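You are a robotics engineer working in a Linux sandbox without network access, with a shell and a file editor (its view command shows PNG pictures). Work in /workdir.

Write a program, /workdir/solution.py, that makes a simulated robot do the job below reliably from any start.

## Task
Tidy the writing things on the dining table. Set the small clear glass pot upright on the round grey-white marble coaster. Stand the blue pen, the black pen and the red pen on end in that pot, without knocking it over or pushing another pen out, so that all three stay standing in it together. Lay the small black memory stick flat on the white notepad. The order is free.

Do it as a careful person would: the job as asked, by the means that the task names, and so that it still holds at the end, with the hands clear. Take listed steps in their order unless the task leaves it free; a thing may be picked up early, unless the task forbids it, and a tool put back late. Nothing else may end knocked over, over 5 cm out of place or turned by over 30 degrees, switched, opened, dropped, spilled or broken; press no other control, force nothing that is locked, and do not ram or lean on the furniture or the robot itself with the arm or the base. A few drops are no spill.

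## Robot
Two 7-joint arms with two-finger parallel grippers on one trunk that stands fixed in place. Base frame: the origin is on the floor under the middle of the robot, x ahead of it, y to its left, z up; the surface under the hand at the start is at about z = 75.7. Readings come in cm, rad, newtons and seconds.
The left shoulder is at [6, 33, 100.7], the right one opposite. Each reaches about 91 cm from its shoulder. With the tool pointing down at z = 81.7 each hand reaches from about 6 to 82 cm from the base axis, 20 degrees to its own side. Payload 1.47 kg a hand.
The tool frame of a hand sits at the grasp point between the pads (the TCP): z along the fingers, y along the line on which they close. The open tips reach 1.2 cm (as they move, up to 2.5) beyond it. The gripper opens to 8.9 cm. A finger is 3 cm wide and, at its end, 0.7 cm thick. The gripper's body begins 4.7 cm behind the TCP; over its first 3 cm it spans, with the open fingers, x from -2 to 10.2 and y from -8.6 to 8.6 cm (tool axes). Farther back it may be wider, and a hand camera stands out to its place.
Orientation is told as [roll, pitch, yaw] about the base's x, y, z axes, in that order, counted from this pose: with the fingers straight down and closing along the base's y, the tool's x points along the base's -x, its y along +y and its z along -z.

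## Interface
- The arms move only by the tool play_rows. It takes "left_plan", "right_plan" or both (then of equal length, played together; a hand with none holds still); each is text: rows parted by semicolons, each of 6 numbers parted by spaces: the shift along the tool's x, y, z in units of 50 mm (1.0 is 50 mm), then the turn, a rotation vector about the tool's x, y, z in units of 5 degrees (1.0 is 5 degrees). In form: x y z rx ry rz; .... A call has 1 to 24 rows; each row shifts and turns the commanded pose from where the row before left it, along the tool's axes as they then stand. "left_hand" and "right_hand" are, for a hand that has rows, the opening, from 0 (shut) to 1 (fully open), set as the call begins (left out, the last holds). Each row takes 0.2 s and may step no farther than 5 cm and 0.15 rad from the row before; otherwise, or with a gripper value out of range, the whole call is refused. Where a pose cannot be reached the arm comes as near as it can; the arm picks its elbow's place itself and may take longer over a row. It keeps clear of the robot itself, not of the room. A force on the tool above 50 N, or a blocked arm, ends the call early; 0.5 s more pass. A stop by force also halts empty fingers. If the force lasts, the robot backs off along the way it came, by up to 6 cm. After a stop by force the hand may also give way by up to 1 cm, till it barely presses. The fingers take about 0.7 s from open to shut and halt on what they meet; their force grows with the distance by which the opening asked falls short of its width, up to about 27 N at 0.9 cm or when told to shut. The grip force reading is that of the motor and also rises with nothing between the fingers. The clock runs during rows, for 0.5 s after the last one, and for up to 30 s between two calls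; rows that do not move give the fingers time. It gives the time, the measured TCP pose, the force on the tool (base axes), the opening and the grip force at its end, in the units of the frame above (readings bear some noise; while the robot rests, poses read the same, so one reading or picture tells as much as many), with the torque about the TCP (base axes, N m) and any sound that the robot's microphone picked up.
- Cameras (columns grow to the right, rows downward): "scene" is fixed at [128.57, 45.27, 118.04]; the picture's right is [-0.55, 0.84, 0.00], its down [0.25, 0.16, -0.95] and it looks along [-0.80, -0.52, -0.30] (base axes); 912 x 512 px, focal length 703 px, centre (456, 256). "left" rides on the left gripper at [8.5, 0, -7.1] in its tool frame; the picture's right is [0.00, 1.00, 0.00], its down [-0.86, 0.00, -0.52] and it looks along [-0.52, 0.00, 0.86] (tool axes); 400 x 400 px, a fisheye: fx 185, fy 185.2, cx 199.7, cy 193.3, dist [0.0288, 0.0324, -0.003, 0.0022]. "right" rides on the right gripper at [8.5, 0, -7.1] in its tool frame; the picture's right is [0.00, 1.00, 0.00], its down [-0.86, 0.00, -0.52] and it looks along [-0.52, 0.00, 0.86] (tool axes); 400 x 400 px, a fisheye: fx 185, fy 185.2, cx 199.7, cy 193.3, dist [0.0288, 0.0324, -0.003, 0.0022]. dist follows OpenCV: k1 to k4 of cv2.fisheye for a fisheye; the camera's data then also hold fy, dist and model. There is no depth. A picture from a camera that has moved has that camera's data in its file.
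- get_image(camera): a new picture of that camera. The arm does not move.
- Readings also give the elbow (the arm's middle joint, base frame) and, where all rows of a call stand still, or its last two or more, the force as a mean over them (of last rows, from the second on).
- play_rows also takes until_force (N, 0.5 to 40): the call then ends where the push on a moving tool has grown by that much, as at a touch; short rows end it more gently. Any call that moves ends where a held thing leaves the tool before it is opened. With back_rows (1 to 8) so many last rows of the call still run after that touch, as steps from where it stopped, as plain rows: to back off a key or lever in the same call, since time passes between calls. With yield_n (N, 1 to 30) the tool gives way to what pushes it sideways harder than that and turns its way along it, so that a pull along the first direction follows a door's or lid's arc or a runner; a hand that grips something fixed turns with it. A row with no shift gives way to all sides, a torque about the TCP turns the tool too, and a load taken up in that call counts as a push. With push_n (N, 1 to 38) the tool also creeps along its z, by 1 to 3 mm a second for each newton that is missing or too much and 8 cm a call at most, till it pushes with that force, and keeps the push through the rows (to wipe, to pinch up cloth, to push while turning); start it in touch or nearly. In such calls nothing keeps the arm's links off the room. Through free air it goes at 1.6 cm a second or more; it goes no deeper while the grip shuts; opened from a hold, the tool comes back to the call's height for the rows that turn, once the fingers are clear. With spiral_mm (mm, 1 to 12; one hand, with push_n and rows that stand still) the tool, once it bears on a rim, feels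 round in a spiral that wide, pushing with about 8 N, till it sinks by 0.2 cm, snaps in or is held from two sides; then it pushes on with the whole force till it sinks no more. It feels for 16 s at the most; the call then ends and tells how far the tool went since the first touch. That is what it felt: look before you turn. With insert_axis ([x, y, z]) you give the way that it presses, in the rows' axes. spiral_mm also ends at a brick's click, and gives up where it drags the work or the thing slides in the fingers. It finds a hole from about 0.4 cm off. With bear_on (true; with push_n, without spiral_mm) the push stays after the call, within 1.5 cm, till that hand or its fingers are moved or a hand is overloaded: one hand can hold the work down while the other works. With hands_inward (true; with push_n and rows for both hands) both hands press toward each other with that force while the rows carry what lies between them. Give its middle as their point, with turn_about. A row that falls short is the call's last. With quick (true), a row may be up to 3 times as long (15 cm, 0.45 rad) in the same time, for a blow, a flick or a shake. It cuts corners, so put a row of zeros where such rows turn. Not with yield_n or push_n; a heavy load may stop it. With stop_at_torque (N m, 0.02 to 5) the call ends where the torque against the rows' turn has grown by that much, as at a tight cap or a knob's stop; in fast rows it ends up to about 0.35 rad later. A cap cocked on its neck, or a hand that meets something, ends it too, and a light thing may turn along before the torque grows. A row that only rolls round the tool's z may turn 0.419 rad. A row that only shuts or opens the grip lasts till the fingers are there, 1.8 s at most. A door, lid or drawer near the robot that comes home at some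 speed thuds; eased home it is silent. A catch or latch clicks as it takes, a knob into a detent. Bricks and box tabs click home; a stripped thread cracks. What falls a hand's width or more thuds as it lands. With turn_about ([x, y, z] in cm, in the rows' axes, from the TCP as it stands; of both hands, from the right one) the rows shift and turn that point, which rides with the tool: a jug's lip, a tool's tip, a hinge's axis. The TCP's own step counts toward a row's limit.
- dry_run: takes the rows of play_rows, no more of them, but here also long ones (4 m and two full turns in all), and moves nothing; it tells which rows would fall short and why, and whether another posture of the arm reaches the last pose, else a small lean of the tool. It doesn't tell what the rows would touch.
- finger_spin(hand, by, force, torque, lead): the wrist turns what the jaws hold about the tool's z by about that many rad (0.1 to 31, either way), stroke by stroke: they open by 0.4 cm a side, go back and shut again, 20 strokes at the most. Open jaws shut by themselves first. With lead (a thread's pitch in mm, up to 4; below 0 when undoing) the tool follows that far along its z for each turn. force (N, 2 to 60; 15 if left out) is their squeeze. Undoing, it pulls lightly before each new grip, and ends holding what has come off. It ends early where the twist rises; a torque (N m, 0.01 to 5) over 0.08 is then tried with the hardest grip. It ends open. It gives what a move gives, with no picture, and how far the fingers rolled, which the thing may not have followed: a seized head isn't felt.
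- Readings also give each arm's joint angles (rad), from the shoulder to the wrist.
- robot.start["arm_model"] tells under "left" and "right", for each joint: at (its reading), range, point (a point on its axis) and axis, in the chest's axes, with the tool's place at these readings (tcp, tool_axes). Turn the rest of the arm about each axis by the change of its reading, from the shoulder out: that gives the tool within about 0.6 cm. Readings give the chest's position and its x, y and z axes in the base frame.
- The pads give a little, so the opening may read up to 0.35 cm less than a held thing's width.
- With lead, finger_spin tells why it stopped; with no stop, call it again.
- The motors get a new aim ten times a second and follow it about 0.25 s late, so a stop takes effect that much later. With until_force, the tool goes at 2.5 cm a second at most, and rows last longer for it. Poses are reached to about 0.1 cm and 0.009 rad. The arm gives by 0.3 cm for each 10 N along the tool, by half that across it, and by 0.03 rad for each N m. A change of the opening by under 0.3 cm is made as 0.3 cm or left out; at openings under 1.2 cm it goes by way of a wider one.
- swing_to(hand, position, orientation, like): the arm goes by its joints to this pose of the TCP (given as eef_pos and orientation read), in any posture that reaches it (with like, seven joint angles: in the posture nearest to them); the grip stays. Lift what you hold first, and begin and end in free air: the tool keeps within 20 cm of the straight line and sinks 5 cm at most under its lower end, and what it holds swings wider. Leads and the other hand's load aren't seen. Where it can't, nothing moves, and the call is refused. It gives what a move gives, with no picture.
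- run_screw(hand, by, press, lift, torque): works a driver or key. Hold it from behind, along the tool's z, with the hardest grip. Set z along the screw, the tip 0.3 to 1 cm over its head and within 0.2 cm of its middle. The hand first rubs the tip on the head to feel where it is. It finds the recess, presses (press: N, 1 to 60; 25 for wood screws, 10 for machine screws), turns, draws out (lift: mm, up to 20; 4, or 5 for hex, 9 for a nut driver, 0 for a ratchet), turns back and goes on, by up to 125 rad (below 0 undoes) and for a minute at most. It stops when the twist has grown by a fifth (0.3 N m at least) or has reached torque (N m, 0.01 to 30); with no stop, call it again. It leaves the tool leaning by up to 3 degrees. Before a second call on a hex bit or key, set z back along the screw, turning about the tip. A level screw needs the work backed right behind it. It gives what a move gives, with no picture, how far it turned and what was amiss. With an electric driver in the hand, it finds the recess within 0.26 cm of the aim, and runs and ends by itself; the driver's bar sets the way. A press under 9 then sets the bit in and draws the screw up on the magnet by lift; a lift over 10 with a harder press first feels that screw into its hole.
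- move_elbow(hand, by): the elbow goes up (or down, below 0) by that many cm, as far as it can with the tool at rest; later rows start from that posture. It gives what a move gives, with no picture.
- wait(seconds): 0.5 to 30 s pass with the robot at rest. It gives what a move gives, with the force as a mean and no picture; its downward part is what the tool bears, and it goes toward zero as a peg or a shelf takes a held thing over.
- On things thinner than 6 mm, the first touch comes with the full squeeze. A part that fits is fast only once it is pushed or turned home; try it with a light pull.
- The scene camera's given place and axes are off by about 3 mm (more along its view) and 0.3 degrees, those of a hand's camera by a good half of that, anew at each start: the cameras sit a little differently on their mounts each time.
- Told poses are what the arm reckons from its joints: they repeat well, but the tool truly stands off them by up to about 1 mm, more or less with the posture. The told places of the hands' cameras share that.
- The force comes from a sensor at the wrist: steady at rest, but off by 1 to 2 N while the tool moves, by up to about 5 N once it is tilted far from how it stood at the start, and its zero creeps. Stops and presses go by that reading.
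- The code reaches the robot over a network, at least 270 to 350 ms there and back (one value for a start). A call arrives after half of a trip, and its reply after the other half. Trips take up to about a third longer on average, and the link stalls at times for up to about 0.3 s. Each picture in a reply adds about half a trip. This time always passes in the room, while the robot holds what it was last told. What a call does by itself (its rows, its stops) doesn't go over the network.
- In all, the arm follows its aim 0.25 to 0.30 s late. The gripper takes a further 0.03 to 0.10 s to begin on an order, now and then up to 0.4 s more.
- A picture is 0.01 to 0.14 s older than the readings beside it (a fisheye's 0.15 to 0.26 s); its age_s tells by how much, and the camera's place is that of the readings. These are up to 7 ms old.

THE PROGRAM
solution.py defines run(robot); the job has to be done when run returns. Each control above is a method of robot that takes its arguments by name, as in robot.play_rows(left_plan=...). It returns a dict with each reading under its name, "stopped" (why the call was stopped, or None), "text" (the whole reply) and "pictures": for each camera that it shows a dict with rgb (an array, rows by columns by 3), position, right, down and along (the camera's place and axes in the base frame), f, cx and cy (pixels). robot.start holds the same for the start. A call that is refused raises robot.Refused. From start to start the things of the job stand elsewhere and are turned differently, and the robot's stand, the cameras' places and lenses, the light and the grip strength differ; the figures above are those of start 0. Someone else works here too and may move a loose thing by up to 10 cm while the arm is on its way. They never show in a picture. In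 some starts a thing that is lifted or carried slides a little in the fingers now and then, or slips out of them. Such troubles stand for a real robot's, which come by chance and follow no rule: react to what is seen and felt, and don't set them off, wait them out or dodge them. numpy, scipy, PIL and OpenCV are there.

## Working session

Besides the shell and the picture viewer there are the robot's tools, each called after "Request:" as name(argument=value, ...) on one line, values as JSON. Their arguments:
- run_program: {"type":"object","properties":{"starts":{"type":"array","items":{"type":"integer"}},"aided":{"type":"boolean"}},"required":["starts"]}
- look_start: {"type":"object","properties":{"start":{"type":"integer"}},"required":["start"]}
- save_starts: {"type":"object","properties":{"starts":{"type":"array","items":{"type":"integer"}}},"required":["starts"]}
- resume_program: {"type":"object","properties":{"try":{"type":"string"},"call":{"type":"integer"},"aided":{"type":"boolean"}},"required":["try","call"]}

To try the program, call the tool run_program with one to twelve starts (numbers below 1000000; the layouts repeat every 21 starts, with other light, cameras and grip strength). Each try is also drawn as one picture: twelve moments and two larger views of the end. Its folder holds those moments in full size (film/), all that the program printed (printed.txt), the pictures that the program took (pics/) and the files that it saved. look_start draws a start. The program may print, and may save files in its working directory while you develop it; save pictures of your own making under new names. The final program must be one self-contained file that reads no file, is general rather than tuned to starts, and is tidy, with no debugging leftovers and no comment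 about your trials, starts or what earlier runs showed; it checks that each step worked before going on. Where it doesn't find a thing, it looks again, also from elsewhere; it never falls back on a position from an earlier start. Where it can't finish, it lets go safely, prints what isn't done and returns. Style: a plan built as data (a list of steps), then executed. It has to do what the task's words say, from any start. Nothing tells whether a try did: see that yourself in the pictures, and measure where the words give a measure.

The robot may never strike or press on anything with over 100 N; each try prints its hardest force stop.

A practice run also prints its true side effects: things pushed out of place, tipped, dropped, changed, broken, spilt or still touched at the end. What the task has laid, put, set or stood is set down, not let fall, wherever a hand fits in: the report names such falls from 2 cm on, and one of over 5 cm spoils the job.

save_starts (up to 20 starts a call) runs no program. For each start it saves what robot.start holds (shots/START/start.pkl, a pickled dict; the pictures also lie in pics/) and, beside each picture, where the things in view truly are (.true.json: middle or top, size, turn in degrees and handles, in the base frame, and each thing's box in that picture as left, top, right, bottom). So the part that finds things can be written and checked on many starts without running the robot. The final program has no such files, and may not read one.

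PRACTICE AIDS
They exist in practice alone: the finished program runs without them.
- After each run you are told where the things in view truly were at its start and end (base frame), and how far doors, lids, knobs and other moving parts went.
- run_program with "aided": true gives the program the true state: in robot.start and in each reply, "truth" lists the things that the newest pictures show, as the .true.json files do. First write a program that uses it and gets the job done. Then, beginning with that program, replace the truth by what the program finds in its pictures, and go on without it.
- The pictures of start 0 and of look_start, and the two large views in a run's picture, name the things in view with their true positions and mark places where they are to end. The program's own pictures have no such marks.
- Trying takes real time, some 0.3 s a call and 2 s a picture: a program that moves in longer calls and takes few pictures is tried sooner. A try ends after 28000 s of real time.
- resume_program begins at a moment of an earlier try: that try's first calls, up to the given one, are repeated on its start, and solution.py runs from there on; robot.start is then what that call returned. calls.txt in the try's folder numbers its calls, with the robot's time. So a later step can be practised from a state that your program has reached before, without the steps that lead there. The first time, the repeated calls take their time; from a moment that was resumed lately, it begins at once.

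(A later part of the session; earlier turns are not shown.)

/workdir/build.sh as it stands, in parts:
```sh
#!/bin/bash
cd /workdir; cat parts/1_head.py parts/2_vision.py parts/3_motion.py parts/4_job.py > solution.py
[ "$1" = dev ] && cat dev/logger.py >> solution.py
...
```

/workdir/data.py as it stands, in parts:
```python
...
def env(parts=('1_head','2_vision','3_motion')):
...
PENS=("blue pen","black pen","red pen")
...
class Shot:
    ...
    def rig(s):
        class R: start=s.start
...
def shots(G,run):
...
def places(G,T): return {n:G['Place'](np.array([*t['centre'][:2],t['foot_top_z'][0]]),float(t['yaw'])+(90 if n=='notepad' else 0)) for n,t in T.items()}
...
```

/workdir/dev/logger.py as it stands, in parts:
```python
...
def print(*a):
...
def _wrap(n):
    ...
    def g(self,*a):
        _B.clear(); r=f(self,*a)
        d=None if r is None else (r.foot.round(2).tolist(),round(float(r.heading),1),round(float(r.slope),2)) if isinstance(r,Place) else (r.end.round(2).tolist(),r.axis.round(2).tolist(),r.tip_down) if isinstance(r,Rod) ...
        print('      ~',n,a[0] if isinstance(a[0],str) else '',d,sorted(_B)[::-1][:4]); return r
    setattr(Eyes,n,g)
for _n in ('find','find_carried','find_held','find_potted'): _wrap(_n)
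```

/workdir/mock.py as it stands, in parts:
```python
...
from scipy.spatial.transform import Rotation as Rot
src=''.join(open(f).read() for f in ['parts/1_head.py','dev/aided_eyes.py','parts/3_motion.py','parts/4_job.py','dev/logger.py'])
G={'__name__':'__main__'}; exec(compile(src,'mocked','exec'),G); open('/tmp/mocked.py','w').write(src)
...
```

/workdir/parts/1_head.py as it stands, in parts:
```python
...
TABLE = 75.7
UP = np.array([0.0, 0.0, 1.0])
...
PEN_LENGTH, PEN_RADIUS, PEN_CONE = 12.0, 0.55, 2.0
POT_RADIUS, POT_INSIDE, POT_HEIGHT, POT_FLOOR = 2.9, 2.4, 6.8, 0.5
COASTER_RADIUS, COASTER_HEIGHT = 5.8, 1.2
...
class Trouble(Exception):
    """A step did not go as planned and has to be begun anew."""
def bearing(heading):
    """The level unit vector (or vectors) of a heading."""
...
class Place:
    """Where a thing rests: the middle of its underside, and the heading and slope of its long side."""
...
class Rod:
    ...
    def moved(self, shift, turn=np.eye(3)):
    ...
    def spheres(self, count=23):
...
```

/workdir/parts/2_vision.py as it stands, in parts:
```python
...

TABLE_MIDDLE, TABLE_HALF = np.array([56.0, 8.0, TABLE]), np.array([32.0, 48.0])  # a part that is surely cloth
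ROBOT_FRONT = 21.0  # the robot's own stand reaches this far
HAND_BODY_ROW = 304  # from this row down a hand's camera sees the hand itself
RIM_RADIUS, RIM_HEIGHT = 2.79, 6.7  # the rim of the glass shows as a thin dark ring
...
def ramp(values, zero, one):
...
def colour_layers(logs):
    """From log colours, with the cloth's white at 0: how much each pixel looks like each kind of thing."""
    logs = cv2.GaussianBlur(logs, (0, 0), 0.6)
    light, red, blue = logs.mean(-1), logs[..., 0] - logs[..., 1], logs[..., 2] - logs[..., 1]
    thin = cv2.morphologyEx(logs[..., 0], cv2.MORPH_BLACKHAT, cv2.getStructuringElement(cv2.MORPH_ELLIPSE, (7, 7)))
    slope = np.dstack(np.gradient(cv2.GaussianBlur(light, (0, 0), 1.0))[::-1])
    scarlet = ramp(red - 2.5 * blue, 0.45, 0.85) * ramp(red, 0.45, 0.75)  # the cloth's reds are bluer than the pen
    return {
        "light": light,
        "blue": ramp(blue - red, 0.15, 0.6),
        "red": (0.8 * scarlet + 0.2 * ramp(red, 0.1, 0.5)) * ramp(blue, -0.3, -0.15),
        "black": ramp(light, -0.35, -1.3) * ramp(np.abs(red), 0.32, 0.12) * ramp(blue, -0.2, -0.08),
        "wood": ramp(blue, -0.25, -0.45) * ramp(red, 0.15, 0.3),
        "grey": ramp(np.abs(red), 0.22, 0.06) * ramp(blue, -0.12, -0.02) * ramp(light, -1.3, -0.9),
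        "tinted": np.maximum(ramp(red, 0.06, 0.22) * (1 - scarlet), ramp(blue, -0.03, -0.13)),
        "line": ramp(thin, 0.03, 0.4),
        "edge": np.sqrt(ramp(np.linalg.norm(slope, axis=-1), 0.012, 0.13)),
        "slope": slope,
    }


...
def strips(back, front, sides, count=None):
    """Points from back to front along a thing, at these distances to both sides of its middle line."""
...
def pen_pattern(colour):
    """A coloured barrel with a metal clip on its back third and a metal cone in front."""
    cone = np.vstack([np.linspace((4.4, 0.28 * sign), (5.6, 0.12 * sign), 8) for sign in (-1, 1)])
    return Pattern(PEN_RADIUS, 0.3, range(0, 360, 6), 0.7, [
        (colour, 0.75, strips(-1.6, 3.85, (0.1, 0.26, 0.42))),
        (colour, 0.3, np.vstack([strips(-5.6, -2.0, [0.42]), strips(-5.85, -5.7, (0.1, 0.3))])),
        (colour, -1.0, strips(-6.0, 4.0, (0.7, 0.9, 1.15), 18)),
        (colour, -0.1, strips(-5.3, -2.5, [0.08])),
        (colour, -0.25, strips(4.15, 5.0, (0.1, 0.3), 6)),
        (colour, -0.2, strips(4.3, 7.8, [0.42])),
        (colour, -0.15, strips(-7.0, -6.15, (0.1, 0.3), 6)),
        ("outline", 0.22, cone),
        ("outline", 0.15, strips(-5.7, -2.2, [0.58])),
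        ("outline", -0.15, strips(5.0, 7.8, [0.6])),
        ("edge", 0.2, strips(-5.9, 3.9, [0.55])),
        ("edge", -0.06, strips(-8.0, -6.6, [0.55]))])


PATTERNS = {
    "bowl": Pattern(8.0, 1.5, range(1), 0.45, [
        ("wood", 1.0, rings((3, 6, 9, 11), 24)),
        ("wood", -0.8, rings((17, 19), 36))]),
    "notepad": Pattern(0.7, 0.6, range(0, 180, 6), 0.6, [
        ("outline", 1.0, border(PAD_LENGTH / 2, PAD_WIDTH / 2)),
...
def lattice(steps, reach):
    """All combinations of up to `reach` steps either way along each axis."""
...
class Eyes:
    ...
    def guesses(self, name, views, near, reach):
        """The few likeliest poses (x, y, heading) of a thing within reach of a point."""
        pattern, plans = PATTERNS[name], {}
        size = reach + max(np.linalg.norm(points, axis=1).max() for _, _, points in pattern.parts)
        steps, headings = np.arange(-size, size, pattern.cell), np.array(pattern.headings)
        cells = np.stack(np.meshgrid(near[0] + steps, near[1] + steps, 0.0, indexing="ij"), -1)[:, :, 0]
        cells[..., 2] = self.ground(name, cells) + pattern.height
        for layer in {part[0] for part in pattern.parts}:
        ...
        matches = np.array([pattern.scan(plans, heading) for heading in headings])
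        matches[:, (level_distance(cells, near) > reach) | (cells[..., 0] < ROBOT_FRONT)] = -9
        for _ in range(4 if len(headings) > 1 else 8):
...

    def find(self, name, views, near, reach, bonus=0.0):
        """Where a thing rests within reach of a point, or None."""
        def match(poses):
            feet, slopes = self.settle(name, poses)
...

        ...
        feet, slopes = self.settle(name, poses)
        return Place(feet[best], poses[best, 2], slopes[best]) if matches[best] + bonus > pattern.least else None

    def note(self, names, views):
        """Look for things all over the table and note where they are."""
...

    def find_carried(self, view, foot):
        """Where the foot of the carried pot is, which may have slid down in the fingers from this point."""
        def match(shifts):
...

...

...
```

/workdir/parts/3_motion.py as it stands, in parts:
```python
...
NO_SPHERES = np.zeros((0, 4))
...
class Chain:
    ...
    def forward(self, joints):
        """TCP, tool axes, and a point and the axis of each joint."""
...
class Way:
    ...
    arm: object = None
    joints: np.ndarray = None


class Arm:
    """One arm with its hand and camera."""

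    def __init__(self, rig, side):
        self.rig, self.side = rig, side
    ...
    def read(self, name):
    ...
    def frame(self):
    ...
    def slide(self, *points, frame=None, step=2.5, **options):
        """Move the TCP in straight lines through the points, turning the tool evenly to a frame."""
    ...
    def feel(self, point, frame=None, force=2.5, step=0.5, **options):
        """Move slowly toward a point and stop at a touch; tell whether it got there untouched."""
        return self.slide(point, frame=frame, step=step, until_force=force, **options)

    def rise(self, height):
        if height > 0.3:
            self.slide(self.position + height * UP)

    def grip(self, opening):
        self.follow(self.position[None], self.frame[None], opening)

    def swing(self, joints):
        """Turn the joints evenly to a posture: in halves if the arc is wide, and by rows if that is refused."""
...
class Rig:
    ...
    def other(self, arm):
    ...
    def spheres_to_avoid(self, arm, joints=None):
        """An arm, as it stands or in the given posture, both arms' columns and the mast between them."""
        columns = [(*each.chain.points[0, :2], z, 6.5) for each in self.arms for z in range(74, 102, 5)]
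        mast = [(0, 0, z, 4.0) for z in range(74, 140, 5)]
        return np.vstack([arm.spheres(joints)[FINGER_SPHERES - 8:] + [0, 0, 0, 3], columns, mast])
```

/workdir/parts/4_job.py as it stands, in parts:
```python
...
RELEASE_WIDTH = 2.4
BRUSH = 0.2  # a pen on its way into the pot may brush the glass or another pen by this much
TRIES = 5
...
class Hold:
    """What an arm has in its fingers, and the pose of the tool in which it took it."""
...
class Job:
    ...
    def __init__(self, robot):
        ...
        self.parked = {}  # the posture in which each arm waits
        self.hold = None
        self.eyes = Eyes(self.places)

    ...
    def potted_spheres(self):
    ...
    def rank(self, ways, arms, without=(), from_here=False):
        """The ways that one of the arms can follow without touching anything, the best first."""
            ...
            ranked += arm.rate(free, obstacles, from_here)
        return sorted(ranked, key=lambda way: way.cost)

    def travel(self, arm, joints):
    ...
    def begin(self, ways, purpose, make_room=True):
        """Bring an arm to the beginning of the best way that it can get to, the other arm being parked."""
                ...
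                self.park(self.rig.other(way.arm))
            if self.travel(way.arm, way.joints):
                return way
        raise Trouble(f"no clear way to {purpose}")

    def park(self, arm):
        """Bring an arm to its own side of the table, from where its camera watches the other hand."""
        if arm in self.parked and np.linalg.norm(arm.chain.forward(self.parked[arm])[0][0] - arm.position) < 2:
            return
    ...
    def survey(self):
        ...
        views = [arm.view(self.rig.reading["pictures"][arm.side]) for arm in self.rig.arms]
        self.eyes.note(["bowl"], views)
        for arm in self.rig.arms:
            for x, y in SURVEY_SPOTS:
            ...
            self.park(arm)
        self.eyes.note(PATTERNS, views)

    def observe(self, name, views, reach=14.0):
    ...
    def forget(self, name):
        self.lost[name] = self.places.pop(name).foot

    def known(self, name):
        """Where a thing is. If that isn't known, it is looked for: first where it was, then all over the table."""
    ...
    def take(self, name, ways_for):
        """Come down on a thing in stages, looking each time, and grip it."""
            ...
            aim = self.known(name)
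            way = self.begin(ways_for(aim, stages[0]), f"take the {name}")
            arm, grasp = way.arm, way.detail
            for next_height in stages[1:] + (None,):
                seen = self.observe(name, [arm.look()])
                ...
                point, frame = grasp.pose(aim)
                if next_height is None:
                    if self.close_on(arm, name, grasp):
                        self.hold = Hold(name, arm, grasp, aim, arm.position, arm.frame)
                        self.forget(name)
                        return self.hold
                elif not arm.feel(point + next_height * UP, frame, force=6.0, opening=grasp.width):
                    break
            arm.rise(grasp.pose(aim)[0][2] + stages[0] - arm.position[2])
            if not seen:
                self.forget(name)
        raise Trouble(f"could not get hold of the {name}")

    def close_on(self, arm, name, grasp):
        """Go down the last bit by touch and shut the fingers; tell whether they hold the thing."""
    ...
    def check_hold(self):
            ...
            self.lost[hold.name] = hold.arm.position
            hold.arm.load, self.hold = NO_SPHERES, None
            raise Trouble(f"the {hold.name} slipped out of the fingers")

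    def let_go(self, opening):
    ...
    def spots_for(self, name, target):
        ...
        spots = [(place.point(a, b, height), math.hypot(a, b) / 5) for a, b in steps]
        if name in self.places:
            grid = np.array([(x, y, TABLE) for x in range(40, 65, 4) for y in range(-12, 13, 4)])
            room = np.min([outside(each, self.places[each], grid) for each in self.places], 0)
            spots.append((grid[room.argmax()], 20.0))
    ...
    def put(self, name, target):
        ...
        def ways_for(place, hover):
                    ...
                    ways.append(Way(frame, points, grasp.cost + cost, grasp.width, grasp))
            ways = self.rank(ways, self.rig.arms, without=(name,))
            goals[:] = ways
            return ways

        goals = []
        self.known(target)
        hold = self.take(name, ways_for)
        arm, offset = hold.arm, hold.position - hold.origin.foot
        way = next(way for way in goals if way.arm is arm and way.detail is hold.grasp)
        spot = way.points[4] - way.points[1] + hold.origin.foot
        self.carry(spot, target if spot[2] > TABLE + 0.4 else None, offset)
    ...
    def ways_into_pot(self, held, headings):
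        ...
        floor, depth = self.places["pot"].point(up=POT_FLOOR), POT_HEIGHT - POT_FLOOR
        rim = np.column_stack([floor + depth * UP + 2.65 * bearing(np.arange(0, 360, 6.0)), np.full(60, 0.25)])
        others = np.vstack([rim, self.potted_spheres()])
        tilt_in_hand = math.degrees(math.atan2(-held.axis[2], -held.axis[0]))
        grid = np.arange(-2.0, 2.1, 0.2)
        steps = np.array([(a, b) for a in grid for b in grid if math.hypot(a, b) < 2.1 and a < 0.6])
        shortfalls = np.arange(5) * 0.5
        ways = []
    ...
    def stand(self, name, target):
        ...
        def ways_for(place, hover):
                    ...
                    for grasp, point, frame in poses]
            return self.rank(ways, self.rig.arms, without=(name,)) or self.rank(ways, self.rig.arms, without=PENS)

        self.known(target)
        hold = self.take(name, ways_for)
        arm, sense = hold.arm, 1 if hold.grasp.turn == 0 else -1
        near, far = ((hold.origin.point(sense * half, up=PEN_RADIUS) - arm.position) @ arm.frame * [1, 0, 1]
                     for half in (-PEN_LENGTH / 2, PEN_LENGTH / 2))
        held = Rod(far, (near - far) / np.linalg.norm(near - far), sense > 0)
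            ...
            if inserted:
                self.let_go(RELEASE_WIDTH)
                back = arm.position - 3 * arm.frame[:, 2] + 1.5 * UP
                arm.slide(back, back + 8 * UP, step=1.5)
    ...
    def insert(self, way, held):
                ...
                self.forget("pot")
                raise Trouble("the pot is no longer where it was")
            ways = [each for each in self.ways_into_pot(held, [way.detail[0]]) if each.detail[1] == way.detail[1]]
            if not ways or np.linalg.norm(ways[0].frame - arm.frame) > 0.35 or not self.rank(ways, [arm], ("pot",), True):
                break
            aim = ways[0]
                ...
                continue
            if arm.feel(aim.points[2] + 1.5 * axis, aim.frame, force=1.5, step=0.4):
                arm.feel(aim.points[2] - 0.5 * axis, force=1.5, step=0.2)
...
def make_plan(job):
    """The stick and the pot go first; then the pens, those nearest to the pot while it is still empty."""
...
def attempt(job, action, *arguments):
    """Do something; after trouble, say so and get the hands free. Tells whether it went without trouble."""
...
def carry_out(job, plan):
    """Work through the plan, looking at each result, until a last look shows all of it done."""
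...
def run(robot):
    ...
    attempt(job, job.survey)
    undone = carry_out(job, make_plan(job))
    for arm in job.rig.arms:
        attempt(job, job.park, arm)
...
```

View /workdir/v/l.jpg

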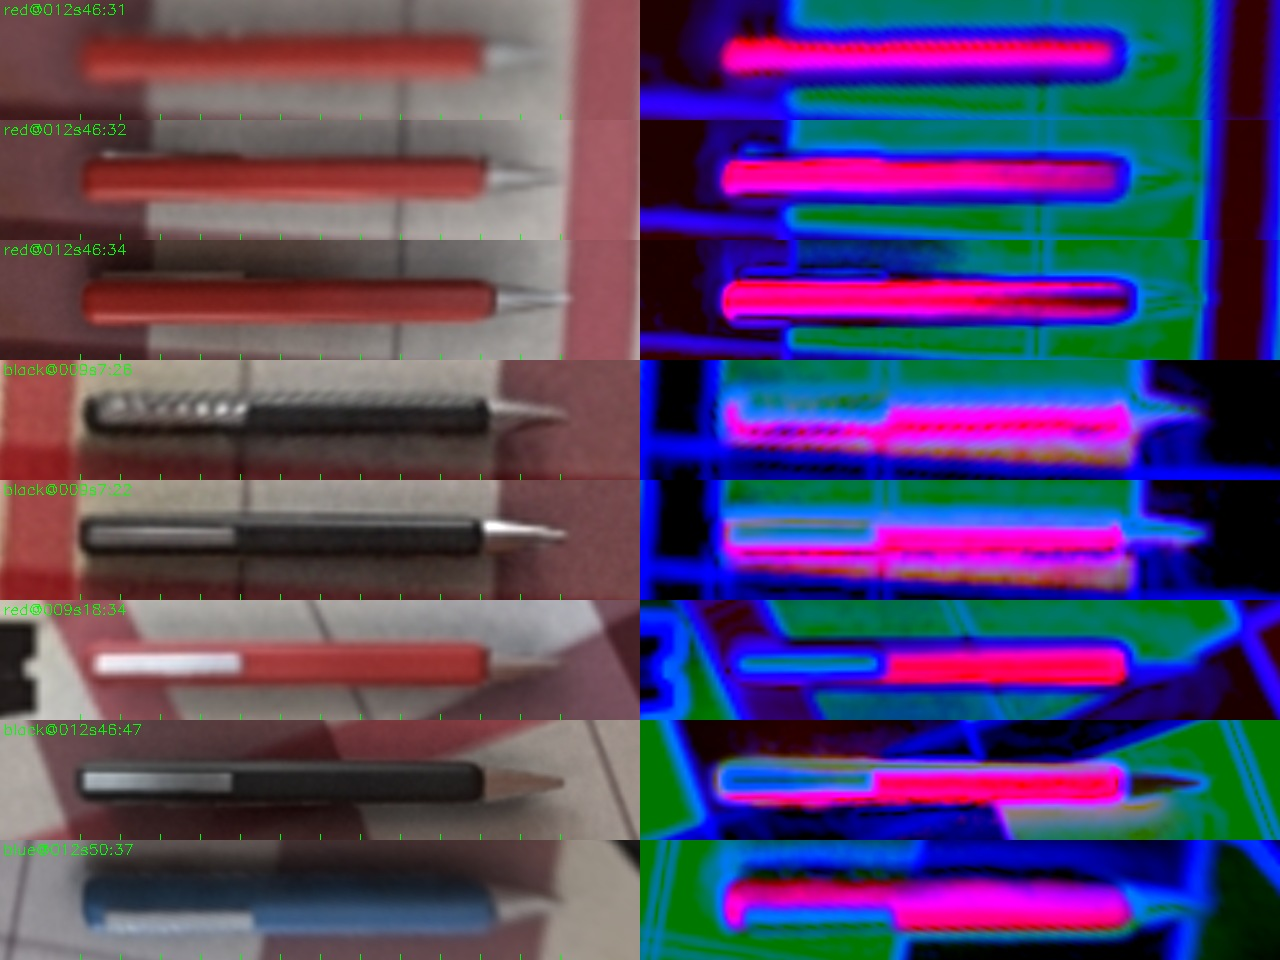

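```bash
cd /workdir && python - <<'EOF'
def sub(s,a,b):
    assert s.count(a)==1,(s.count(a),a); return s.replace(a,b)
p='parts/1_head.py'; s=open(p).read()
s=sub(s,'= 2.9, 2.4, 6.8, 0.5','= 2.9, 2.45, 6.8, 0.5')
open(p,'w').write(s)

p='parts/2_vision.py'; s=open(p).read()
s=sub(s,'ramp(blue, -0.3, -0.15),','ramp(blue + 0.2 * red, -0.2, -0.05),')
for a,b in (('0.7, [\n        (colour, 0.75','0.69, [\n        (colour, 0.76'),('(colour, 0.3, ','(colour, 0.36, '),('(colour, -1.0, ','(colour, -1.05, '),('(colour, -0.1, ','(colour, -0.16, '),('(colour, -0.25, ','(colour, -0.38, '),('(colour, -0.2, ','(colour, -0.3, '),('(colour, -0.15, ','(colour, -0.2, '),('"outline", 0.22','"outline", 0.27'),('"outline", 0.15','"outline", 0.2'),('"outline", -0.15','"outline", -0.22'),('("edge", 0.2, strips(-5.9','("edge", 0.24, strips(-5.9'),('"edge", -0.06','"edge", -0.16')): s=sub(s,a,b)
s=sub(s,"ROBOT_FRONT = 21.0  # the robot's own stand reaches this far\n","")
s=sub(s,"TABLE_MIDDLE, TABLE_HALF = np.array([56.0, 8.0, TABLE]), np.array([32.0, 48.0])  # a part that is surely cloth","TABLE_MIDDLE, TABLE_HALF = np.array([56.0, 8.0, TABLE]), np.array([34.0, 48.0])  # the part that the arms reach")
s=sub(s,"(cells[..., 0] < ROBOT_FRONT)","(np.abs(cells - TABLE_MIDDLE)[..., 0] > TABLE_HALF[0])")
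s=sub(s,'''    def find(self, name, views, near, reach, bonus=0.0):
        """Where a thing rests within reach of a point, or None."""
''','''    def likeliest(self, name, views, near, reach):
        """The likeliest place of a thing within reach of a point, and whether the thing is recognised there."""
''')
a=s.index('        return Place(feet[best], poses[best, 2], slopes[best])'); b=s.index('    def find_carried')
s=s[:a]+'''        return Place(feet[best], poses[best, 2], slopes[best]), matches[best] > pattern.least

    def find(self, name, views, near, reach):
        place, recognised = self.likeliest(name, views, near, reach)
        return place if recognised else None

'''+s[b:]
open(p,'w').write(s)

p='parts/3_motion.py'; s=open(p).read()
s=sub(s,'''        """Move slowly toward a point and stop at a touch; tell whether it got there untouched."""
        return self.slide(point, frame=frame, step=step, until_force=force, **options)
''','''        """Move slowly toward a point and stop at a touch; tell whether it got there untouched.

        The force reading wavers in motion, so a stop far from the point counts only if it comes twice.
        """
        stop = np.full(3, np.inf)
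        while not self.slide(point, frame=frame, step=step, until_force=force, **options):
            if np.linalg.norm(self.position - point) < 1.0 or np.linalg.norm(self.position - stop) < 0.3:
                return False
            stop = self.position
        return True
''')
s=sub(s,'''        columns = [(*each''','''        shoulder, elbow = arm.chain.forward(arm.joints if joints is None else joints)[2][0, [1, 3]]
        upper_arm = [(*point, 9.0) for point in np.linspace(shoulder, elbow, 5)]
        columns = [(*each''')
s=sub(s,'+ [0, 0, 0, 3], columns, mast])','+ [0, 0, 0, 3], upper_arm, columns, mast])')
open(p,'w').write(s)

p='parts/4_job.py'; s=open(p).read()
s=sub(s,'''        self.hold = None
        self.eyes''','''        self.failed = []  # ways that have not worked since a thing was last let go
        self.hold = None
        self.eyes''')
s=sub(s,'''        return sorted(ranked, key=lambda way: way.cost)
''','''        for way in ranked:
            way.cost += sum(way.resembles(other) for other in self.failed)
        return sorted(ranked, key=lambda way: way.cost)
''')
s=sub(s,'''            if self.travel(way.arm, way.joints):
                return way
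''','''            try:
                if self.travel(way.arm, way.joints):
                    return way
            except Trouble:
                self.failed.append(way)
                raise
''')
s=sub(s,'''        self.eyes.note(["bowl"], views)
''','''        self.take_stock(["bowl"], views)
''')
s=sub(s,'''        self.eyes.note(PATTERNS, views)
''','''        self.take_stock(PATTERNS, views)

    def take_stock(self, names, views):
        """Note where things are; where one is not surely recognised, note where to look for it first."""
        for name in names:
            self.places[name], sure = self.eyes.likeliest(name, views, TABLE_MIDDLE, 70.0 if name == "bowl" else 56.0)
            if not sure:
                self.forget(name)
''')
s=sub(s,'''            way = self.begin(ways_for(aim, stages[0]), f"take the {name}")
            arm, grasp = way.arm, way.detail
''','''            ways = ways_for(aim, stages[0])
            if not ways:
                break
            way = self.begin(ways, f"take the {name}")
            arm, grasp = way.arm, way.detail
''')
s=sub(s,'''                if next_height is None:
                    if self.close_on(arm, name, grasp):
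                        self.hold = Hold(name, arm, grasp, aim, arm.position, arm.frame)
                        self.forget(name)
                        return self.hold
                elif not arm.feel(point + next_height * UP, frame, force=6.0, opening=grasp.width):
                    break
''','''                if next_height is None and self.close_on(arm, name, grasp):
                    self.hold = Hold(name, arm, grasp, aim, arm.position, arm.frame)
                    self.forget(name)
                    return way
                if next_height is None or not arm.feel(point + next_height * UP, frame, 6.0, opening=grasp.width):
                    self.failed.append(way)
                    break
''')
s=sub(s,'''        raise Trouble(f"could not get hold of the {name}")''','''        self.forget(name)
        raise Trouble(f"could not get hold of the {name}")''')
s=sub(s,'''        self.lost[name] = self.places.pop(name).foot
''','''        if name in self.places:
            self.lost[name] = self.places.pop(name).foot
''')
s=sub(s,'''        arm.load, self.hold = NO_SPHERES, None

    def put_back''','''        arm.load, self.hold, self.failed = NO_SPHERES, None, []

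    def put_back''')
s=sub(s,'''            ways = self.rank(ways, self.rig.arms, without=(name,))
            goals[:] = ways
            return ways

        goals = []
        self.known(target)
        hold = self.take(name, ways_for)
        arm, offset = hold.arm, hold.position - hold.origin.foot
        way = next(way for way in goals if way.arm is arm and way.detail is hold.grasp)
''','''            return self.rank(ways, self.rig.arms, without=(name,))

        self.known(target)
        way = self.take(name, ways_for)
        hold = self.hold
        arm, offset = hold.arm, hold.position - hold.origin.foot
''')
s=sub(s,'''        hold = self.take(name, ways_for)
        arm, sense''','''        self.take(name, ways_for)
        hold = self.hold
        arm, sense''')
s=sub(s,'2.65 * bearing(np.arange(0, 360, 6.0)), np.full(60, 0.25)])','2.7 * bearing(np.arange(0, 360, 6.0)), np.full(60, 0.25)])')
s=sub(s,'others = np.vstack([rim, self.potted_spheres()])','others = np.vstack([rim, self.potted_spheres() + (0, 0, 0, 0.2)])  # a pen\'s barrel is squarish')
s=sub(s,'''        grid = np.arange(-2.0, 2.1, 0.2)
        steps = np.array([(a, b) for a in grid for b in grid if math.hypot(a, b) < 2.1 and a < 0.6])
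''','''        steps = np.array([(a, b) for a, b in lattice((0.25, 0.1), 20) if math.hypot(a, b) < 2.1 and a < 0.3])
''')
s=sub(s,'BRUSH = 0.2 ','BRUSH = 0.25 ')
s=sub(s,'''                self.let_go(RELEASE_WIDTH)
''','''                self.potted[name] = held.moved(arm.position - self.places[target].foot, arm.frame)
                self.let_go(RELEASE_WIDTH)
''')
s=sub(s,'''                raise Trouble("the pot is no longer where it was")
''','''                raise Trouble("the pot is no longer where it was")
            aside = arm.frame[:, 1] * (1, 1, 0)  # from so low down, only the sideways place is seen well
            self.places["pot"] = Place(pot.foot + aside * ((seen.foot - pot.foot) @ aside))
''')
s=sub(s,'force=1.5, step=0.4):','force=1.5, step=0.3):')
s=sub(s,'''    undone = carry_out(job, make_plan(job))
''','''    for name in ("notepad", "coaster", "pot", "stick", *PENS):
        attempt(job, job.known, name)
    undone = carry_out(job, make_plan(job))
''')
open(p,'w').write(s)

p='parts/3_motion.py'; s=open(p).read()
s=sub(s,'''    joints: np.ndarray = None

''','''    joints: np.ndarray = None

    def resembles(self, other):
        near = np.linalg.norm(self.points[0] - other.points[0]) < 4 and np.linalg.norm(self.frame - other.frame) < 0.3
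        return near and self.arm is other.arm

''')
open(p,'w').write(s)
p='dev/logger.py'; s=open(p).read()
s=sub(s,"for _n in ('find',","for _n in ('likeliest',")
s=sub(s,"_B.clear(); r=f(self,*a)\n","_B.clear(); r0=r=f(self,*a); ok=''\n        if isinstance(r,tuple): r,ok=r[0],'' if r[1] else 'UNSURE'\n")
s=sub(s,"sorted(_B)[::-1][:4]); return r","sorted(_B)[::-1][:4],ok); return r0")
open(p,'w').write(s)
EOF
cat mock.py mockall.sh; OMP_NUM_THREADS=1 python - <<'EOF'
import data, numpy as np
G=data.env(('1_head','2_vision','3_motion','4_job')); S=data.shots(G,'/workdir/runs/012_start50'); rig=S[46].rig(); L,R=rig.arms
print(L.joints,R.joints,L.chain.forward(L.joints)[2][0].round(),R.chain.forward(R.joints)[2][0].round())
print(G['sphere_gaps'](L.spheres(),rig.spheres_to_avoid(R)).round(1)); print(G['sphere_gaps'](rig.spheres_to_avoid(R),L.spheres()).round(1))
EOF
```

```text
"""Kinematic stand-in for the simulator, to test planning offline."""
import sys, copy, io, contextlib, time, numpy as np, cv
from scipy.spatial.transform import Rotation as Rot
src=''.join(open(f).read() for f in ['parts/1_head.py','dev/aided_eyes.py','parts/3_motion.py','parts/4_job.py','dev/logger.py'])
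G={'__name__':'__main__'}; exec(compile(src,'mocked','exec'),G); open('/tmp/mocked.py','w').write(src)
D=np.diag([-1.,1,-1])
class Mock:
    mock=True
    class Refused(Exception): pass
    def __init__(s,i,rng=None):
        s.start=cv.load(i); s.T=[t for t in copy.deepcopy(cv.truth(i)) if t['name']!='fruit bowl']; s.t=0
        if rng is not None:
            for t in s.T:
                if t['name']=='memory stick' or rng.random()<0.5: continue
                for _ in range(50):
                    a=rng.uniform(0,6.28); c=np.array(t['centre'])+rng.uniform(3,10)*np.array([np.cos(a),np.sin(a),0])
                    if all(u is t or np.linalg.norm((c-u['centre'])[:2])>(max(u['size'][:2])+max(t['size'][:2]))/2*0.9 for u in s.T) and c[0]>24 and -42<c[1]<34: t['centre']=list(c.round(1)); break
        s.ch={h:G['Chain'](s.start['arm_model'][h],np.array(s.start['chest position'])) for h in('left','right')}
        s.q={h:np.array(s.start[h+'_joint angles']) for h in s.ch}; s.w={h:8.88 for h in s.ch}; s.held={}
        s.start['truth']=copy.deepcopy(s.T)
    def pose(s,h): p,R,_,_=s.ch[h].forward(s.q[h]); return p[0],R[0]
    def setrod(s,t,c,d):
        t['centre']=list(c.round(2)); t['yaw']=np.degrees(np.arctan2(d[1],d[0])); e=abs(np.arcsin(np.clip(d[2],-1,1)))
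        if t['name']=='pen':
            t['tilt']=np.degrees(e); hh=12*np.sin(e)+1.1*np.cos(e)
        else: hh=t['size'][2]
        t['foot_top_z']=[round(c[2]-hh/2,2),round(c[2]+hh/2,2)]
    def reply(s,stopped=None):
        r={'stopped':stopped,'text':'','time':round(s.t,1)}
        for h in s.ch:
            p,R=s.pose(h); r.update({h+'_eef_pos':list(p.round(2).tolist()),h+'_orientation':list(Rot.from_matrix(R@D).as_euler('xyz')),h+'_joint angles':list(s.q[h]),h+'_gripper_width':s.w[h],h+'_contact_force':[0,0,0]})
            if h in s.held:
                t,c,d=s.held[h]; s.setrod(t,p+R@c,R@d)
        r['truth']=copy.deepcopy(s.T); return r
    def get_image(s,camera): s.t+=0.4; p,R=s.pose(camera); return {'pictures':{camera:{'position':p+R@[8.5,0,-7.1]}},'truth':copy.deepcopy(s.T)}
    def swing_to(s,hand,position,orientation,like):
        s.t+=1.5+np.abs(np.array(like)-s.q[hand]).max(); s.q[hand]=np.array(like); return s.reply()
    def support(s,xy):
        z=75.7
        for t in s.T:
            d=np.linalg.norm(np.array(t['centre'][:2])-xy[:2])
            if t['name']=='marble coaster' and d<5.8 or t['name']=='notepad' and d<7.5: z=max(z,t['foot_top_z'][1])
        return z
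    def play_rows(s,until_force=None,**k):
        h='left' if 'left_plan' in k else 'right'; p,R=s.pose(h); s.t+=1
        rows=np.array([[float(v) for v in r.split()] for r in k[h+'_plan'].split(';')]); assert len(rows)<=24
        if h+'_hand' in k:
            w=k[h+'_hand']*8.9; assert 0<=w<=8.9; s.t+=0.7
            if w==0 and h not in s.held:
                tip=p+R[:,2]*2
                for t in s.T:
                    c=np.array(t['centre']); d=G['bearing'](float(t['yaw']))
                    if t['name'] in('pen','memory stick','yoghurt pot') and np.linalg.norm(c-tip)<6 and abs((c-tip)@R[:,1])<0.6:
                        s.held[h]=(t,R.T@(c-p),R.T@d); w=t['size'][0] if abs(d@R[:,1])>0.7 else t['size'][1]
            elif h in s.held and w>s.w[h]:
                t,c,d=s.held.pop(h)
                if t['name']=='pen':
                    pot=[u for u in s.T if u['name']=='yoghurt pot'][0]; f=np.array([*pot['centre'][:2],pot['foot_top_z'][0]+0.5]); dd=R@d
                    if dd[2]>0: dd=-dd
                    if dd[2]<-0.5:
                        end=p+R@c+6*dd; a=np.degrees(np.arctan2(*(-dd[1::-1]))); side=(end-f)@G['bearing'](a+90)
                        u=G['bearing'](a); side=np.clip(side,-1.15,1.15); ax=u*np.sin(0.52)+np.array([0,0,np.cos(0.52)]); s.setrod(t,f-np.sqrt(2.15**2-side**2)*u+side*G['bearing'](a+90)+6*ax,-ax)
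            elif h in s.held: w=s.w[h]
            s.w[h]=round(w,2)
        for r in rows:
            assert np.linalg.norm(r[:3])<=1 and np.linalg.norm(r[3:])*np.radians(5)<=0.15
            p=p+R@r[:3]*5; R=R@Rot.from_rotvec(r[3:]*np.radians(5)).as_matrix(); s.t+=0.2; pen=0
            if until_force:
                low=p+R@[-1.5,0,G['finger_reach'](s.w[h])]; pen=s.support(low)-low[2]
                if h in s.held:
                    t,c,d=s.held[h]; c=p+R@c; d=R@d
                    low=c+6*d*np.sign(-d[2]) if t['name']=='pen' and abs(d[2])>0.3 else c-[0,0,t['size'][2]/2]
                    pen=max(pen,s.support(low)+(0.5 if t['name']=='pen' and abs(d[2])>0.3 else 0)-low[2])
            if pen>0: p=p+[0,0,pen]
            q,ok=s.ch[h].solve(p[None],R[None],s.q[h][None],10)
            if not ok[0]: print('MOCK: falls short',h,p)
            s.q[h]=q[0]
            if pen>0: return s.reply('touch')
        return s.reply()
if __name__=='__main__':
    verbose=G['VERBOSE']='-v' in sys.argv
    for a in sys.argv[1:]:
        if a.startswith('-'): continue
        i=int(a); m=Mock(i%21,np.random.default_rng(i) if i>=21 else None); buf=io.StringIO(); t=time.time(); G['TRUTH'].clear(); G['TRACE'].clear()
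        try:
            with contextlib.redirect_stdout(sys.stdout if verbose else buf): G['run'](m)
        except Exception as e:
            import traceback; traceback.print_exc()
        print('==',i,'robot time',round(m.t),'cpu',round(time.time()-t),list(dict.fromkeys(__import__('re').sub(r'(\.\d\d)\d+',r'\1',l) for l in buf.getvalue().split('\n') if l and not l.startswith((' ','cpu')))))
#!/bin/bash
# usage: mockall.sh first last
cd /workdir; a=$1; b=$2; m=$(( (a+b)/2 ))
OMP_NUM_THREADS=1 python mock.py $(seq $a $m) > /tmp/m1.txt 2>&1 &
OMP_NUM_THREADS=1 python mock.py $(seq $((m+1)) $b) > /tmp/m2.txt 2>&1; wait
cat /tmp/m1.txt /tmp/m2.txt | sed 's/np.float64//g; s/\(\.[0-9][0-9]\)[0-9]*/\1/g; s/ pen//g' | cut -c1-${3:-330}
[ 1.108  0.485  0.267  1.686 -0.356  1.004  1.702] [-0.278  0.073 -0.082  1.883  0.728  1.536  1.049] [[  6.  33. 101.]
 [  6.  33. 101.]
 [ 12.  21. 127.]
 [ 13.  16. 124.]
 [ 19. -16. 112.]
 [ 19. -16. 112.]
 [ 21. -24. 102.]] [[  6. -33. 101.]
 [  6. -33. 101.]
 [  8. -34. 130.]
 [ 13. -35. 130.]
 [ 45. -48. 124.]
 [ 45. -48. 124.]
 [ 52. -44. 114.]]
[14.5 11.  15.1 11.8 15.7 12.5 16.4 13.3 14.3 10.6 14.  10.3 13.9 10.2
 15.6 12.1 15.4 11.9 14.9 11.8 13.4  9.4 12.8  8.   9.1  7.9  8.   6.8
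  7.3  6.   3.1  3.1  1.6  0.8 -0.4 15.1 13.1  4.5  9.1  5.8  4.5  6.2
  9.6]
[24.  15.6 24.6 16.4 25.1 15.1 27.  16.5 22.4 24.6 20.5 22.8 18.7 21.1
 22.6 23.2 25.9 27.8 30.1 23.6 25.3 21.9 16.2 11.3  7.5  5.4  5.5  3.
  0.8 -0.4  1.8  6.5 40.  35.3 30.7 26.2 21.8 17.6 14.8 12.4  9.7  6.8
  5.2  5.2 26.6 24.2 22.4 21.1 17.3 13.4 10.1  7.4  5.4  4.5  5.2  7.3
 10.  13.2]
```

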